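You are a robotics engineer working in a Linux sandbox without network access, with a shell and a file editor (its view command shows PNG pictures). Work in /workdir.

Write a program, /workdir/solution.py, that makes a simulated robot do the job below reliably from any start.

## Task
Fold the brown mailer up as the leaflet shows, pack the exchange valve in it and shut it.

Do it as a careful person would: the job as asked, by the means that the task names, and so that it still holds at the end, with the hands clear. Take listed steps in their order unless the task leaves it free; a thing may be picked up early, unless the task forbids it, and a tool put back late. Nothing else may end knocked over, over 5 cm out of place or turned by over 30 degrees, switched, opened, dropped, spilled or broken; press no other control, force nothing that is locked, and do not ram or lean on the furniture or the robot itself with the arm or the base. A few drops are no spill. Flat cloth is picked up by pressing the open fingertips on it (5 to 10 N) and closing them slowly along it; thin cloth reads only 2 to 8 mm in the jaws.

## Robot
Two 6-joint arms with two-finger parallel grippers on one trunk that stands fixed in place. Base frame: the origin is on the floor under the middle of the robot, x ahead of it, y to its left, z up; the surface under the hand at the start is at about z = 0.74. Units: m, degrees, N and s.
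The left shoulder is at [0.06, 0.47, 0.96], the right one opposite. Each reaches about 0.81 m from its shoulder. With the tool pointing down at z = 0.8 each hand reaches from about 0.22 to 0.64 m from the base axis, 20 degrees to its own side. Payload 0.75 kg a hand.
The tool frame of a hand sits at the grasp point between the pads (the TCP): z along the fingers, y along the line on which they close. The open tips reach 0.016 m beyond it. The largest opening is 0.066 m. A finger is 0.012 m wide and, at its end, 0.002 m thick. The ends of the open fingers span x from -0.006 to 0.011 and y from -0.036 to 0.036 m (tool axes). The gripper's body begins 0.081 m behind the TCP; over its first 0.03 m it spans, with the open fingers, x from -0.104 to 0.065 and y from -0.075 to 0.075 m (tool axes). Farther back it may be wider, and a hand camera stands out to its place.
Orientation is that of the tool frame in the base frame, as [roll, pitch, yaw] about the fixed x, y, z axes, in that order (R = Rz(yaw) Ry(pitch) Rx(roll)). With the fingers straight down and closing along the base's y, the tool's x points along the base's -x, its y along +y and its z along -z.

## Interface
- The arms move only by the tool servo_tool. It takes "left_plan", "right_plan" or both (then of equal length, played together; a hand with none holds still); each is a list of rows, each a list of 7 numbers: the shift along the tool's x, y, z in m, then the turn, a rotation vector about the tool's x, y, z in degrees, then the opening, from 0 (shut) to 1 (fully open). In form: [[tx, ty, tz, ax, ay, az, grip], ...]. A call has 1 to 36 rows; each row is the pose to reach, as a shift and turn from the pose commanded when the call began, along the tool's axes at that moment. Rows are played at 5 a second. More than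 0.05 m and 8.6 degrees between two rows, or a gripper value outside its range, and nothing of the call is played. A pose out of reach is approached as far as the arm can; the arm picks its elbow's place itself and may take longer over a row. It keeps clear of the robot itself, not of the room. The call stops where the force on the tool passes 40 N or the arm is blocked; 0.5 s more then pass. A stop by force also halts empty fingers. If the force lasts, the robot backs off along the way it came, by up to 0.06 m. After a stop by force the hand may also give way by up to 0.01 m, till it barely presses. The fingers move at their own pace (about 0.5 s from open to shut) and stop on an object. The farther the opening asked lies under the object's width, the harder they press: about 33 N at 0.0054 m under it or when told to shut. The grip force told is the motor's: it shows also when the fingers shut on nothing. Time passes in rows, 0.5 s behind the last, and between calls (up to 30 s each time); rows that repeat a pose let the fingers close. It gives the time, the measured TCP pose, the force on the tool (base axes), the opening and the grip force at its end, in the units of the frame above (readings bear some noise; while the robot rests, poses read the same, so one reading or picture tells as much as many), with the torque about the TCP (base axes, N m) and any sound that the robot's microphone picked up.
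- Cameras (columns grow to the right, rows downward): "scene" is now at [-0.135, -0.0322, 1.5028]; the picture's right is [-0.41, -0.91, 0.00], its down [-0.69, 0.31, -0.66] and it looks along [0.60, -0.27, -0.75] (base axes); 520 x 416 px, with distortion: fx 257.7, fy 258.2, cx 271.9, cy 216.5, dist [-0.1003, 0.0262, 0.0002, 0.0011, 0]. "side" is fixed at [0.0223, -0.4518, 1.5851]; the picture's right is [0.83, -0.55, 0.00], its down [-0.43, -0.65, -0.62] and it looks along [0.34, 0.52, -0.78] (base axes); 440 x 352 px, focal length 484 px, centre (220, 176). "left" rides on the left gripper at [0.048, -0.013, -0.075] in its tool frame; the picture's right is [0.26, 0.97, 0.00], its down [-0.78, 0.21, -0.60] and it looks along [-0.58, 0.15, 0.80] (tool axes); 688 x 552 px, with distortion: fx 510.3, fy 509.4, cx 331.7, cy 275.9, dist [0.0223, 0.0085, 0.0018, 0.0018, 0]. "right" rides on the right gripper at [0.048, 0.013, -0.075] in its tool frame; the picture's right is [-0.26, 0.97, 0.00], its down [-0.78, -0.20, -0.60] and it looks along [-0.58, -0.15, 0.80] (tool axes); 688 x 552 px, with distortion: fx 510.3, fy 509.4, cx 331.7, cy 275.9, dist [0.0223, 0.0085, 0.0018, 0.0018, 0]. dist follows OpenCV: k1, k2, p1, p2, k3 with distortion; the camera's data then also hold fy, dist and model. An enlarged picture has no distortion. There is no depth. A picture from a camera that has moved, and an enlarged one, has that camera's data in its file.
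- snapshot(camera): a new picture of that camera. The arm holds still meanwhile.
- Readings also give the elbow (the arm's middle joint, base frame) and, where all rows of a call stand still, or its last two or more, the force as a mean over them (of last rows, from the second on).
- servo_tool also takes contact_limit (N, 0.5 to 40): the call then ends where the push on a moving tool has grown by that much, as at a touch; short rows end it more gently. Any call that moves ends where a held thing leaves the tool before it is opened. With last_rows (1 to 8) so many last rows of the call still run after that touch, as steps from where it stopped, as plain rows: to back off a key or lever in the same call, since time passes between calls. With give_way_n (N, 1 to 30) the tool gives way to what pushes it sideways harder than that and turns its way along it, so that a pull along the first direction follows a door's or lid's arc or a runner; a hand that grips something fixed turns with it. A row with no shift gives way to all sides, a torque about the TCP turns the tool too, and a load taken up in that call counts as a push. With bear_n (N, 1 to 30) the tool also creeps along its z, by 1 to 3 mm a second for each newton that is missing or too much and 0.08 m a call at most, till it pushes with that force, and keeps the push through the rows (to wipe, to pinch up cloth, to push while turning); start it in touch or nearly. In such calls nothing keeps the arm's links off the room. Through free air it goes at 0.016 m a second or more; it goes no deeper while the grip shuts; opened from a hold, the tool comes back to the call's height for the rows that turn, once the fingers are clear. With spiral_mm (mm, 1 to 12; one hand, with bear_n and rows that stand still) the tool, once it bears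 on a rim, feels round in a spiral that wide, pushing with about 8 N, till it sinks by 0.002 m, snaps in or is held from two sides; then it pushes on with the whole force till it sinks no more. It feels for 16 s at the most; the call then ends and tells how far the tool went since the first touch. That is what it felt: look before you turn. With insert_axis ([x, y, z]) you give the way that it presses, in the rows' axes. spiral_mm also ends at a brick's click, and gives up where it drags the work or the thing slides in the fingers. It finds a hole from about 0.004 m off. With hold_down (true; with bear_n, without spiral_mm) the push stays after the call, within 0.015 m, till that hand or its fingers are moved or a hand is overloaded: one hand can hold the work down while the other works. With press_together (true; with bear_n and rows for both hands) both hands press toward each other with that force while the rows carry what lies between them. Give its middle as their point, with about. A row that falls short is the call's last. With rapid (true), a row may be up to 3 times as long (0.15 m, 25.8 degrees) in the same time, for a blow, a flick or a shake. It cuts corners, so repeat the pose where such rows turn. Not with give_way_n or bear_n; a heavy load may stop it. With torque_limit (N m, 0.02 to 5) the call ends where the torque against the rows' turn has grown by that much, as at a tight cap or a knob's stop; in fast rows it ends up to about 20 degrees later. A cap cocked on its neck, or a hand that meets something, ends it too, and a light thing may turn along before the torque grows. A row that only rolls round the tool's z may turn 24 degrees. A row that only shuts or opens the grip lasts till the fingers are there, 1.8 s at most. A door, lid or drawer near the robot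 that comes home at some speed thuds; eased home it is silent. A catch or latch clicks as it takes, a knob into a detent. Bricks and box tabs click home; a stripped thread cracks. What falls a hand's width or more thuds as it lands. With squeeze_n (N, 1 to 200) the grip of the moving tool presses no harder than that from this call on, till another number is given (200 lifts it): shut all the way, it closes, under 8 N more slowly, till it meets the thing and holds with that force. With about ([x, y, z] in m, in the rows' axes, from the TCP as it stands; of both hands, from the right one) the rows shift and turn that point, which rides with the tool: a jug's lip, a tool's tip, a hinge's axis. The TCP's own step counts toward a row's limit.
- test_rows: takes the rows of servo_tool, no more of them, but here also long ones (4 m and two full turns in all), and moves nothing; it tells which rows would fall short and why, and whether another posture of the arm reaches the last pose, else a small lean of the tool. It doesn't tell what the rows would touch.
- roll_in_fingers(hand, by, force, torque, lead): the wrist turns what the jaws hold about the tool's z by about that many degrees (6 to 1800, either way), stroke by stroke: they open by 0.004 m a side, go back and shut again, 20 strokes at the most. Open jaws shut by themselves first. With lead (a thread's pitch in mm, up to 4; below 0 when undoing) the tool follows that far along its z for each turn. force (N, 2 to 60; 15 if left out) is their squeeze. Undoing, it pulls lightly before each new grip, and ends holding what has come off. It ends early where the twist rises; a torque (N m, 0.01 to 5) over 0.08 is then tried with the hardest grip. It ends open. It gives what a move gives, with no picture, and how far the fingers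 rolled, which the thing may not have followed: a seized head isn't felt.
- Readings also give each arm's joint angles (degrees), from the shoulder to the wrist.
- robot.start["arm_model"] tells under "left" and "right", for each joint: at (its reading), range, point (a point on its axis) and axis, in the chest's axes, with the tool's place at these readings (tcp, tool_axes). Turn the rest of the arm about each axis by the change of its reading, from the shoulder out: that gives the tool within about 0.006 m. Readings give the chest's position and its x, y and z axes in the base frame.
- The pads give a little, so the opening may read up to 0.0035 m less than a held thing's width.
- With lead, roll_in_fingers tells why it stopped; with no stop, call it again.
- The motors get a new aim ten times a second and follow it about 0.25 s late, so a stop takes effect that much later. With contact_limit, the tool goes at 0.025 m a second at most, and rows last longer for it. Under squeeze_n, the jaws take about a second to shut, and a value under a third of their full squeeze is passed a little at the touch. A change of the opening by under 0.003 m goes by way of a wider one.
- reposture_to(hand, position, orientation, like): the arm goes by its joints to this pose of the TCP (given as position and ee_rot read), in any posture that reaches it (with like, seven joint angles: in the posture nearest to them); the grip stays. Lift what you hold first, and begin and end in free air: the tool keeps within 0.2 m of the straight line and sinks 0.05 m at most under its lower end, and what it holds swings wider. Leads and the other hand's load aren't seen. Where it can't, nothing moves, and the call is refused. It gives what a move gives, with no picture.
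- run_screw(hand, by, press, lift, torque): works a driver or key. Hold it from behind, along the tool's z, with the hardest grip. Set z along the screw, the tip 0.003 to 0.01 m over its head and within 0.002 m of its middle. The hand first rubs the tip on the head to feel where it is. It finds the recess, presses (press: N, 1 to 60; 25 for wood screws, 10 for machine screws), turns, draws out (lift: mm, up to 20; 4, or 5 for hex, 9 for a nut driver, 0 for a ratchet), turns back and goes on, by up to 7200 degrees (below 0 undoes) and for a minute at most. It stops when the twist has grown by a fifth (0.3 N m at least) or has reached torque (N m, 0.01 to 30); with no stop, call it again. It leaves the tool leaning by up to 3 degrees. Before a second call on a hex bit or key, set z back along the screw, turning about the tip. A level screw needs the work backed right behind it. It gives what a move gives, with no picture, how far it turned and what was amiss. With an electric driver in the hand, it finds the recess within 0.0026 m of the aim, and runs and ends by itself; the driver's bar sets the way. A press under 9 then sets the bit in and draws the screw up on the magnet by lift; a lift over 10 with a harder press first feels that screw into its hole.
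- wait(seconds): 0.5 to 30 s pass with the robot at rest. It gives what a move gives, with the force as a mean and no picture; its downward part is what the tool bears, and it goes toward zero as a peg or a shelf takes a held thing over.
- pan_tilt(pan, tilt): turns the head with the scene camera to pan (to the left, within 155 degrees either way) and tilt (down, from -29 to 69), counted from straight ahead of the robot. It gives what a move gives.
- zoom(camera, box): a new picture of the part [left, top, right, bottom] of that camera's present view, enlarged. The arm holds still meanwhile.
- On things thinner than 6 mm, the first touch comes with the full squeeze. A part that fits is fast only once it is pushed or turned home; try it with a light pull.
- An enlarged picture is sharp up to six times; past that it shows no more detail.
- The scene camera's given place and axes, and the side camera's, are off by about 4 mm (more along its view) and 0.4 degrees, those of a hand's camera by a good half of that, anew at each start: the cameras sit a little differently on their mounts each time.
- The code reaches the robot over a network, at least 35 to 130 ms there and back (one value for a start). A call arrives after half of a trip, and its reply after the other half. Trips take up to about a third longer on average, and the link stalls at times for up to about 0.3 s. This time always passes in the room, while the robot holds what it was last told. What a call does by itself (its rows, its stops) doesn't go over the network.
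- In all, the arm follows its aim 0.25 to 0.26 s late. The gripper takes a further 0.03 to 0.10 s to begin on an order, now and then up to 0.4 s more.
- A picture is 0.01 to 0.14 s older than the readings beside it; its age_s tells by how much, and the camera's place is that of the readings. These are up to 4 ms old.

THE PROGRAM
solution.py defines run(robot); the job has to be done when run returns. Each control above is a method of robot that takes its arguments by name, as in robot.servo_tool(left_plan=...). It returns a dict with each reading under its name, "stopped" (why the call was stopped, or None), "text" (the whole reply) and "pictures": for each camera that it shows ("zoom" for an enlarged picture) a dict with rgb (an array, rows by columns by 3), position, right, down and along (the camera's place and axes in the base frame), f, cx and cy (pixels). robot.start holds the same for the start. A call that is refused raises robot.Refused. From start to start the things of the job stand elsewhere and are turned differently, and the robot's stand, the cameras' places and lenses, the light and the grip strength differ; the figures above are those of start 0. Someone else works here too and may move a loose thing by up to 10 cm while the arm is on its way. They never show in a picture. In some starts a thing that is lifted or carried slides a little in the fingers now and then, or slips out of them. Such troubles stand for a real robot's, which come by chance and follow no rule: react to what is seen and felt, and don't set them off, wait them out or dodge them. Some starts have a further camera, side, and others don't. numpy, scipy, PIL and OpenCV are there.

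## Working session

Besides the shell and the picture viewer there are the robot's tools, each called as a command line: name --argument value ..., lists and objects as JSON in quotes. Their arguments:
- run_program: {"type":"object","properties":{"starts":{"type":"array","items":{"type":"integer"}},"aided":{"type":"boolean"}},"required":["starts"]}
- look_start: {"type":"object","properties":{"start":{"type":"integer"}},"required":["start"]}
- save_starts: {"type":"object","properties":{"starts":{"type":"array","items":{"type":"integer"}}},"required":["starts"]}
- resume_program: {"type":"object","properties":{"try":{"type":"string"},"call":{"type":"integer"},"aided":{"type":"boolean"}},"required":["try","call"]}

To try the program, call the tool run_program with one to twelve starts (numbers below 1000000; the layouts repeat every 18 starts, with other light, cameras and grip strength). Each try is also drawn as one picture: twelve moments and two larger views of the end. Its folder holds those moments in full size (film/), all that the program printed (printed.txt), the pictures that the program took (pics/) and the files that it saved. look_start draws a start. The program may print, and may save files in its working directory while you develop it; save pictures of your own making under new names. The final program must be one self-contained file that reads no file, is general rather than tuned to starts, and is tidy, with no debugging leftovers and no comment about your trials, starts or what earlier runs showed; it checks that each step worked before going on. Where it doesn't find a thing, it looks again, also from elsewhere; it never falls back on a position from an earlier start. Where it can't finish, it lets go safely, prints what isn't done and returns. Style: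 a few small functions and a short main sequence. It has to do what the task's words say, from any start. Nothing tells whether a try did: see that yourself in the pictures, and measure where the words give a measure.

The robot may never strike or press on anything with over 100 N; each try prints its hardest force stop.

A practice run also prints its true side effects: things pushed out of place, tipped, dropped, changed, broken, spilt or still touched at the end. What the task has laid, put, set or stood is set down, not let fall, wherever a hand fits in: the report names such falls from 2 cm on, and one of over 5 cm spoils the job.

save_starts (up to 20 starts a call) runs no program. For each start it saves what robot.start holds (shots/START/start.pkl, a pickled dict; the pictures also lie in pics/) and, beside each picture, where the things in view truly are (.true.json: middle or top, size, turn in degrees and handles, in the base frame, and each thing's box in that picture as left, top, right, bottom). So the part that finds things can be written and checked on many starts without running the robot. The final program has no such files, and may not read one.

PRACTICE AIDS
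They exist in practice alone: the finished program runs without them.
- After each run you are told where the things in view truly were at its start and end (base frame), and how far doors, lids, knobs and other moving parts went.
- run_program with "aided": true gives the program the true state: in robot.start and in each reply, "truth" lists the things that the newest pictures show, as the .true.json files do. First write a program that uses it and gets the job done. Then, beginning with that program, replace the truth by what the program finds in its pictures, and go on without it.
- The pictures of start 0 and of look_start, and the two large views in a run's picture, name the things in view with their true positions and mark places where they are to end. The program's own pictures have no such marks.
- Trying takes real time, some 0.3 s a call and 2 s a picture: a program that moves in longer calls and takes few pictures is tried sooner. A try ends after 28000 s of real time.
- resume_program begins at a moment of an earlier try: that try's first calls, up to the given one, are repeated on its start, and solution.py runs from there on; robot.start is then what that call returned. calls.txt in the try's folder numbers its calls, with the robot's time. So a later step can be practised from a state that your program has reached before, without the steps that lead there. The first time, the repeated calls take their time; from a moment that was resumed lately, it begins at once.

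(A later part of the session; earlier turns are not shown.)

```bash
cd /workdir; awk '/done: fold the right ears/{p=1} p' runs/073_start22/log.txt | cut -c1-150
```

```text
done: fold the right ears in
150 push off[-0.1,0.4,0.1]  |l err[1,-1,0] F[-11,-2,6] w40.4 |r err[-1,-1,-1] F[12,-4,22] w0.1
151 lifted o0 t8 i4 tab x221.0 z14.5 f76 b82 ears 91 88 w39.6 tips[-111,-7,111] F[-2,-4,0] off[-0.1,1.4,-0.8] 
154 LOOK [423,2,-94] q0.98 {Lt-9 Li+8 Lw+4} off[-0.1,0.9,-0.2] Lt=8 Li=4
159 push off[-1.1,0.9,0.0]  |l err[14,-7,1] F[-3,-3,3] w39.4 |r err[0,0,-1] F[9,-3,20] w0.1
160 lifted o61 t20 i12 tab x123.7 z118.1 f76 b82 ears 91 87 w39.7 tips[-113,-6,111] F[-2,-4,1] off[-2.1,0.8,-0.2] 
163 LOOK [423,4,-94] q0.97 {Li-4 Lw+4} off[0.1,-0.1,-0.2] Lo=28 Lt=11 Li=7
168 squared o28 t11 i7 tab x195.8 z75.7 f89 b92 ears 91 88 w0.0 tips[-290,-16,200] F[-1,-4,0] off[-0.9,0.9,-0.2] UNSEEN
170 outer up o89 t18 i12 tab x68.4 z117.6 f89 b76 ears 91 89 w0.0 tips[-77,-30,102] F[-1,-3,1] off[5.5,9.3,-4.7] 
171 arc o91 t68 i24 tab x32.3 z58.7 f89 b78 ears 94 100 w0.0 tips[-77,-29,63] F[-3,-6,18] off[4.5,9.2,-4.7] 
173 bar o91 t71 i38 tab x35.2 z41.4 f88 b80 ears 109 98 w0.0 tips[-77,-29,60] F[-4,-3,23] off[4.5,9.2,-4.8] 
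176 LOOK [432,-1,-98] q0.94 {Lt-6 Li+8} off[0.3,1.3,-0.2] front~88 back~80 Lo=52 Lt=39 Li=22 Lw=8
180 up o90 t52 i27 tab x34.4 z74.7 f88 b81 ears 91 92 w65.7 tips[-92,-33,63] F[-4,-3,1] off[-0.6,1.2,-0.2] 
181 pinch o90 t72 i108 tab x92.1 z2.4 f88 b83 ears 90 90 w8.7 tips[-97,-29,20] F[7,6,0] off[-2.6,0.9,-0.2] 
183 slid o90 t72 i108 tab x92.2 z2.4 f88 b83 ears 90 90 w8.7 tips[-97,-29,20] F[0,-2,14] off[-2.6,0.9,0.1] 
184 slid o90 t72 i108 tab x92.1 z2.3 f88 b83 ears 90 90 w8.7 tips[-97,-28,20] F[-1,-1,23] off[-2.6,0.9,0.1] 
185 slid o90 t73 i107 tab x92.2 z2.2 f88 b83 ears 90 90 w8.7 tips[-97,-28,20] F[-3,-3,28] off[-2.6,0.9,0.1] 
186 slid o90 t75 i106 tab x92.2 z2.1 f88 b83 ears 90 90 w8.7 tips[-97,-28,19] F[-4,-5,29] off[-2.6,0.9,0.1] 
187 rocked o90 t78 i102 tab x92.1 z1.6 f88 b84 ears 90 90 w9.2 tips[-97,-28,19] F[-8,-7,21] off[-2.6,0.9,0.1] 
188 open o90 t77 i102 tab x91.0 z1.8 f88 b84 ears 90 90 w20.0 tips[-95,-32,19] F[3,4,-1] off[-2.6,0.9,0.1] 
   [189 heard: click, click]
189 pressed o90 t87 i94 tab x92.1 z0.7 f88 b84 ears 90 90 w0.0 tips[-88,-25,62] F[1,0,25] off[-2.6,0.9,0.1] 
192 LOOK [433,2,-98] q0.96 {Lfe-11 Lbe+9 Lt+9 Li-9} off[0.3,1.2,-0.3] back~84 Lfe=90 Lbe=90 Lo=90 Lt=86 Li=93
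done: roll the left side into its slots
198 grip off[0.3,1.2,-0.3]  |r err[1,0,-1] F[0,0,6] w34.7
```

```bash
cd /workdir && wc -l p/*.py && cat p/a_base.py
```

```text
  320 p/a_base.py
  269 p/b_sight.py
  100 p/b_survey.py
  488 p/c_steps.py
  120 p/d_main.py
   84 p/dev.py
   30 p/e1.py
   31 p/e2.py
    7 p/e3.py
    7 p/e4.py
    3 p/e5.py
   21 p/e6.py
   22 p/e7.py
   39 p/e8.py
   14 p/e9.py
 1555 total
"""Folds the roll-end mailer as its leaflet shows, packs the exchange valve and shuts the lid.

Lengths are in mm and angles in degrees. Most poses are given in the box frame: its origin is on the
table under the middle of the box's bottom, X points to the right, Y to the lid and Z up.
"""
import contextlib
import re

import cv2
import numpy as np
from scipy.spatial.transform import Rotation

TABLE = 740.0
LEFT, RIGHT = -1, 1
SIDES = (LEFT, RIGHT)
NAME = {LEFT: 'left', RIGHT: 'right'}


class Trouble(Exception):
    """A step did not go as it should."""


# ---------------------------------------------------------------- poses

def vec(*values):
    return np.array(values, float)


def unit(v):
    return np.asarray(v, float) / np.linalg.norm(v)


def turn(rotvec):
    return cv2.Rodrigues(np.radians(np.asarray(rotvec, float)))[0]


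def rotvec(R):
    return Rotation.from_matrix(R).as_rotvec(degrees=True)


def rx(a):
    return turn([a, 0, 0])


def ry(a):
    return turn([0, a, 0])


def rz(a):
    return turn([0, 0, a])


def pose(p=(0, 0, 0), R=np.eye(3)):
    T = np.eye(4)
    T[:3, :3], T[:3, 3] = R, p
    return T


def place(x, y, yaw):
    return pose((x, y, TABLE), rz(yaw))


def heading(T):
    return np.degrees(np.arctan2(T[1, 0], T[0, 0]))


def carry(T, points):
    return np.asarray(points, float) @ T[:3, :3].T + T[:3, 3]


def tool(side, out=0, back=0, spin=0):
    """Fingers down, closing along Y, camera outward; then spun, leaned outward and leaned back."""
    return rx(-back) @ ry(side * out) @ rz(side * spin) @ np.diag([side, -side, -1.0])


# ---------------------------------------------------------------- the mailer

CARD = 3.0
WALL = [(-95, 59), (95, 59), (95, 117), (-95, 117)]
NOTCH = [(10.6, 117), (9, 111), (5, 107.5), (0, 106.3), (-5, 107.5), (-9, 111), (-10.6, 117)]
EAR = [(95, 62.4), (146, 62.4), (149.8, 66), (149.8, 99.2), (124, 113.3), (95, 115.3)]
INNER = [(163, 57), (219, 53.5), (219, 42.5), (222.3, 40.5), (222.3, 22), (219, 20)]
WING = [(87.2, 119.3), (94, 120), (100, 122.7), (106, 127), (112, 133), (124, 148.5), (136, 168),
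        (136, 207.5), (87.2, 224.5)]
FLAP = [(82.5, 231.3), (82.5, 260), (81, 269), (76, 277), (69, 281.7), (60, 283)]


def panels():
    """name -> (parent, direction away from the crease, the crease's place on it, outline when flat)"""
    def rect(x0, x1, y0, y1):
        return np.array([(x0, y0), (x1, y0), (x1, y1), (x0, y1)], float)

    table = {
        'bottom': (None, (0, 0), 0, rect(-98.3, 98.3, -59, 59)),
        'front': ('bottom', (0, -1), 59, np.array(WALL[:3] + NOTCH + WALL[3:]) * (1, -1)),
        'back': ('bottom', (0, 1), 59, rect(-95, 95, 59, 117.2)),
        'lid': ('back', (0, 1), 117.2, rect(-87.2, 87.2, 117.2, 231.3)),
        'flap': ('lid', (0, 1), 231.3, np.vstack([FLAP, np.array(FLAP[::-1]) * (-1, 1)]))}
    for s in SIDES:
        for name, parent, at, outline in (
                ('front ear', 'front', 95, np.array(EAR) * (1, -1)),
                ('back ear', 'back', 95, np.array(EAR)),
                ('outer', 'bottom', 98.3, rect(98.3, 156.4, -60.5, 60.5)),
                ('top', ('outer', s), 156.4, rect(156.4, 163, -57, 57)),
                ('inner', ('top', s), 163, np.vstack([INNER, np.array(INNER[::-1]) * (1, -1)])),
                ('wing', 'lid', 87.2, np.array(WING))):
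            table[name, s] = (parent, (s, 0), at, outline * (s, 1))
    return table


PANELS = panels()


def side_creases(side):
    return ('outer', side), ('top', side), ('inner', side)


def folded(name, angles):
    """Takes a panel from the flat blank to where it is with the creases at these angles."""
    parent, away, at, _ = PANELS[name]
    if parent is None:
        return np.eye(4)
    R = turn(vec(away[1], -away[0], 0) * angles.get(name, 0))
    crease = vec(away[0] * at, away[1] * at, CARD / 2)
    return folded(parent, angles) @ pose(crease - R @ crease, R)


# ---------------------------------------------------------------- the arms

UPPER, ELBOW_SET, FOREARM, HAND, TIP, JAWS = 300.0, 60.0, 300.0, 215.6, 16.0, 66.0
FLANGE = ry(90)
SAG = vec(0, .17, .15, .8, .5, .5)          # degrees a joint hangs, per N m of weight
SOFT = vec(.53, .23, .215, 1, .7, 1.2)      # degrees a joint gives, per N m of load
STICK = vec(.25, .15, .42, .12, .12, .25)   # degrees a joint trails by its friction
STICK_LOAD = vec(0, .085, 0, 0, 0, 0)       # and per N m of weight
LOWEST, HIGHEST = vec(-175, -104, 2, -175, -105, -175), vec(175, 70, 178, 175, 126, 175)


def shoulder(side):
    return vec(60, -470 * side, 960)


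def chain(side, q):
    """The pose of the fingertips, and a point and the axis of each joint."""
    top = shoulder(side)
    R0 = rz(side * q[0])
    R1 = R0 @ ry(q[1])
    R2 = R1 @ ry(q[2] - 90)
    R3 = R2 @ rx(side * q[3])
    R4 = R3 @ ry(q[4])
    R = R4 @ rx(side * q[5]) @ FLANGE
    elbow = top + R1 @ (ELBOW_SET, 0, UPPER)
    wrist = elbow + FOREARM * R2[:, 0]
    axes = [side * R0[:, 2], R0[:, 1], R1[:, 1], side * R2[:, 0], R3[:, 1], side * R4[:, 0]]
    return pose(wrist + HAND * R[:, 2], R), np.array([top, top, elbow, wrist, wrist, wrist]), np.array(axes)


def joints_for(side, T):
    """The two sets of joint angles that put the fingertips at T: with the wrist bent as usual, and flipped."""
    d = T[:3, 3] - HAND * T[:3, 2] - shoulder(side)
    reach, upper = np.linalg.norm(d), np.hypot(ELBOW_SET, UPPER)
    if reach > upper + FOREARM:
        raise Trouble(f'a place is out of the {NAME[side]} arm\'s reach')
    bend = np.degrees(np.arctan2(ELBOW_SET, UPPER))
    q0 = np.degrees(np.arctan2(d[1], d[0]))
    q1 = 90 - bend - np.degrees(np.arctan2(d[2], np.hypot(d[0], d[1]))
                                + np.arccos((upper ** 2 + reach ** 2 - FOREARM ** 2) / (2 * upper * reach)))
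    q2 = 180 + bend - np.degrees(np.arccos((upper ** 2 + FOREARM ** 2 - reach ** 2) / (2 * upper * FOREARM)))
    a, b, c = Rotation.from_matrix((rz(q0) @ ry(q1 + q2 - 90)).T @ T[:3, :3] @ FLANGE.T).as_euler('XYX', True)
    return np.array([(side * q0, q1, q2, side * a, b, side * c),
                     (side * q0, q1, q2, side * (a - 180 * np.sign(a)), -b, side * (c - 180 * np.sign(c)))])


def nearest(postures, q):
    return postures[np.abs(postures - q).sum(1).argmin()]


class Arm:
    """One arm: how its readings differ from the truth, and what it was last told."""

    def __init__(self, side, reading):
        self.side, self.name = side, NAME[side]
        self.offset, self.base, self.holds = np.zeros(6), np.eye(4), 0
        self.rest(reading)

    def rest(self, reading):
        """At the start and after a stop, the arm is told to be where it is."""
        self.play, self.force = np.zeros(6), np.zeros(3)
        self.q = self.read(reading)
        self.told = chain(self.side, self.q)[0]
        self.grip = min(JAWS, 1000 * reading[self.name + '_width'])

    def read(self, reading):
        rough = np.delete(reading[self.name + '_joint angles'], 2)
        R = Rotation.from_euler('xyz', reading[self.name + '_ee_rot'], degrees=True).as_matrix()
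        T = pose(1000 * vec(*reading[self.name + '_position']) + TIP * R[:, 2], R)
        fine = nearest(joints_for(self.side, T), rough)
        return (fine + rough) / 2 if np.abs(fine - rough).max() < 1 else rough

    def true_pose(self, q):
        return self.base @ chain(self.side, q + self.offset)[0]

    def solve(self, T):
        return joints_for(self.side, np.linalg.inv(self.base) @ T) - self.offset

    def order(self):
        """The pose to ask for, so that the soft joints come to rest at self.q, pushing with self.force."""
        T, points, axes = chain(self.side, self.q)
        masses = ((1, .8, points[1:3].mean(0)), (2, .7, points[2:4].mean(0)),
                  (5, .85, points[3] + 75 * T[:3, 2] - 10 * T[:3, 0]))
        weight = sum(np.cross(axes, at - points)[:, 2] * -9.81e-3 * kg * (np.arange(6) <= last)
                     for last, kg, at in masses)
        load = np.cross(axes, T[:3, 3] - points) @ self.force / 1000
        lead = SOFT * load - SAG * weight + self.play * (STICK + STICK_LOAD * np.abs(weight))
        if np.any(self.q + lead < LOWEST) or np.any(self.q + lead > HIGHEST):
            raise Trouble(f'a joint of the {self.name} arm would reach its end')
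        return chain(self.side, self.q + lead)[0]


def tcp(T):
    return (T[:3, 3] - TIP * T[:3, 2]) / 1000


def one_row(T, goal):
    """As much of the way from one pose to another as a row may go."""
    shift, spin = goal[:3, 3] - T[:3, 3], rotvec(T[:3, :3].T @ goal[:3, :3])
    part = 1 / max(1, np.linalg.norm(shift) / 47, np.linalg.norm(spin) / 8.4)
    return pose(T[:3, 3] + part * shift, T[:3, :3] @ turn(part * spin))


class Cell:
    """The robot with both arms, and what is known of the mailer."""

    def __init__(self, robot):
        self.robot, self.reading = robot, robot.start
        self.arms = {s: Arm(s, robot.start) for s in SIDES}
        self.box, self.angles, self.valve = place(360, 0, -90), dict.fromkeys(PANELS, 0.0), None
        self.head, self.overview = np.eye(4), None

    def call(self, control, **arguments):
        reply = getattr(self.robot, control)(**arguments)
        if 'left_position' in reply:
            self.reading = reply
        return reply

    def tips(self, side):
        """Where the fingertips are, in the box frame."""
        arm = self.arms[side]
        return np.linalg.inv(self.box) @ arm.true_pose(arm.read(self.reading))

    def aim(self, side):
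        """Where the fingertips were sent, in the box frame."""
        arm = self.arms[side]
        return np.linalg.inv(self.box) @ arm.true_pose(arm.q)

    def width(self, side):
        return 1000 * self.reading[NAME[side] + '_width']

    def jump(self, side, T, flip=False):
        """Goes by the joints, through free air, to a pose in the base frame; flip bends the wrist the other way."""
        arm = self.arms[side]
        q = arm.solve(T)[int(flip)]
        arm.play, arm.q, arm.force = np.sign(q - arm.read(self.reading)), q, np.zeros(3)
        T = arm.told = arm.order()
        self.call('reposture_to', hand=arm.name, position=tcp(T).tolist(), like=np.insert(q, 2, 0).tolist(),
                  orientation=Rotation.from_matrix(T[:3, :3]).as_euler('xyz', True).tolist())

    def steps(self, side, way, speed):
        """Cuts a list of waypoints into rows of (pose, opening, force), all in the box frame."""
        arm, rows = self.arms[side], []
        T, grip, force = self.aim(side), arm.grip, self.box[:3, :3].T @ arm.force
        for point in way:
            goal = point['T'] if 'T' in point else pose(point.get('p', T[:3, 3]), point.get('R', T[:3, :3]))
            shift = goal[:3, 3] + point.get('by', 0) - T[:3, 3]
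            spin = rotvec(T[:3, :3].T @ goal[:3, :3])
            opening, push = point.get('grip', grip) - grip, np.subtract(point.get('force', force), force)
            count = max(point.get('rows', 1), int(np.ceil(max(
                np.linalg.norm(shift) * 5 / point.get('speed', speed) + np.linalg.norm(push) / 10,
                np.linalg.norm(spin) / 6.5 + np.linalg.norm(push) / 20))))
            rows += [(pose(T[:3, 3] + shift * k, T[:3, :3] @ turn(spin * k)), grip + opening * k, force + push * k)
                     for k in np.arange(1, count + 1) / count]
            T, grip, force = rows[-1]
        return rows

    def plan(self, side, rows):
        """Turns rows into those that servo_tool takes."""
        arm = self.arms[side]
        start, plan = arm.told, []
        for T, arm.grip, force in rows:
            q = nearest(arm.solve(self.box @ T), arm.q)
            arm.play = np.clip(arm.play + (q - arm.q) / .08, -1, 1)
            arm.q, arm.force = q, self.box[:3, :3] @ force
            arm.holds *= arm.grip < 1
            goal = arm.told = one_row(arm.told, arm.order())
            plan.append([*(start[:3, :3].T @ (tcp(goal) - tcp(start))),
                         *rotvec(start[:3, :3].T @ goal[:3, :3]), np.clip(arm.grip / JAWS, 0, 1)])
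        return np.round(plan, 6).tolist()

    def move(self, ways, speed=150, **options):
        """Moves the hands along their waypoints: dicts of T or p and R, by, grip, force, rows and speed."""
        rows = {s: self.steps(s, way, speed) for s, way in ways.items()}
        while count := max(map(len, rows.values())):
            rows = {s: own + own[-1:] * (count - len(own)) for s, own in rows.items()}
            plans = {NAME[s] + '_plan': self.plan(s, own[:36]) for s, own in rows.items()}
            stopped = self.call('servo_tool', **plans, **options)['stopped']
            if any(self.width(s) < arm.holds for s, arm in self.arms.items()):
                raise Trouble('a hand has lost its hold')
            if not stopped:
                rows = {s: own[36:] for s, own in rows.items()}
                continue
            if 'left the tool' not in stopped:
                raise Trouble(f'a move was stopped ({stopped})')
            # Card that slides between the fingers counts as a thing let go, and both arms go slack where they are.
            row = int(re.search(r'in row (\d+)|$', stopped).group(1) or 36)
            left = {s: rows[s][min(row, count) - 1:] if s in rows else self.steps(s, [{}], speed) for s in SIDES}
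            for s, arm in self.arms.items():
                arm.rest(self.reading)
                arm.grip = left[s][0][1]
            rows = {s: self.steps(s, [{}] + [dict(T=T, grip=grip, force=force) for T, grip, force in own], 200)
                    for s, own in left.items()}
```

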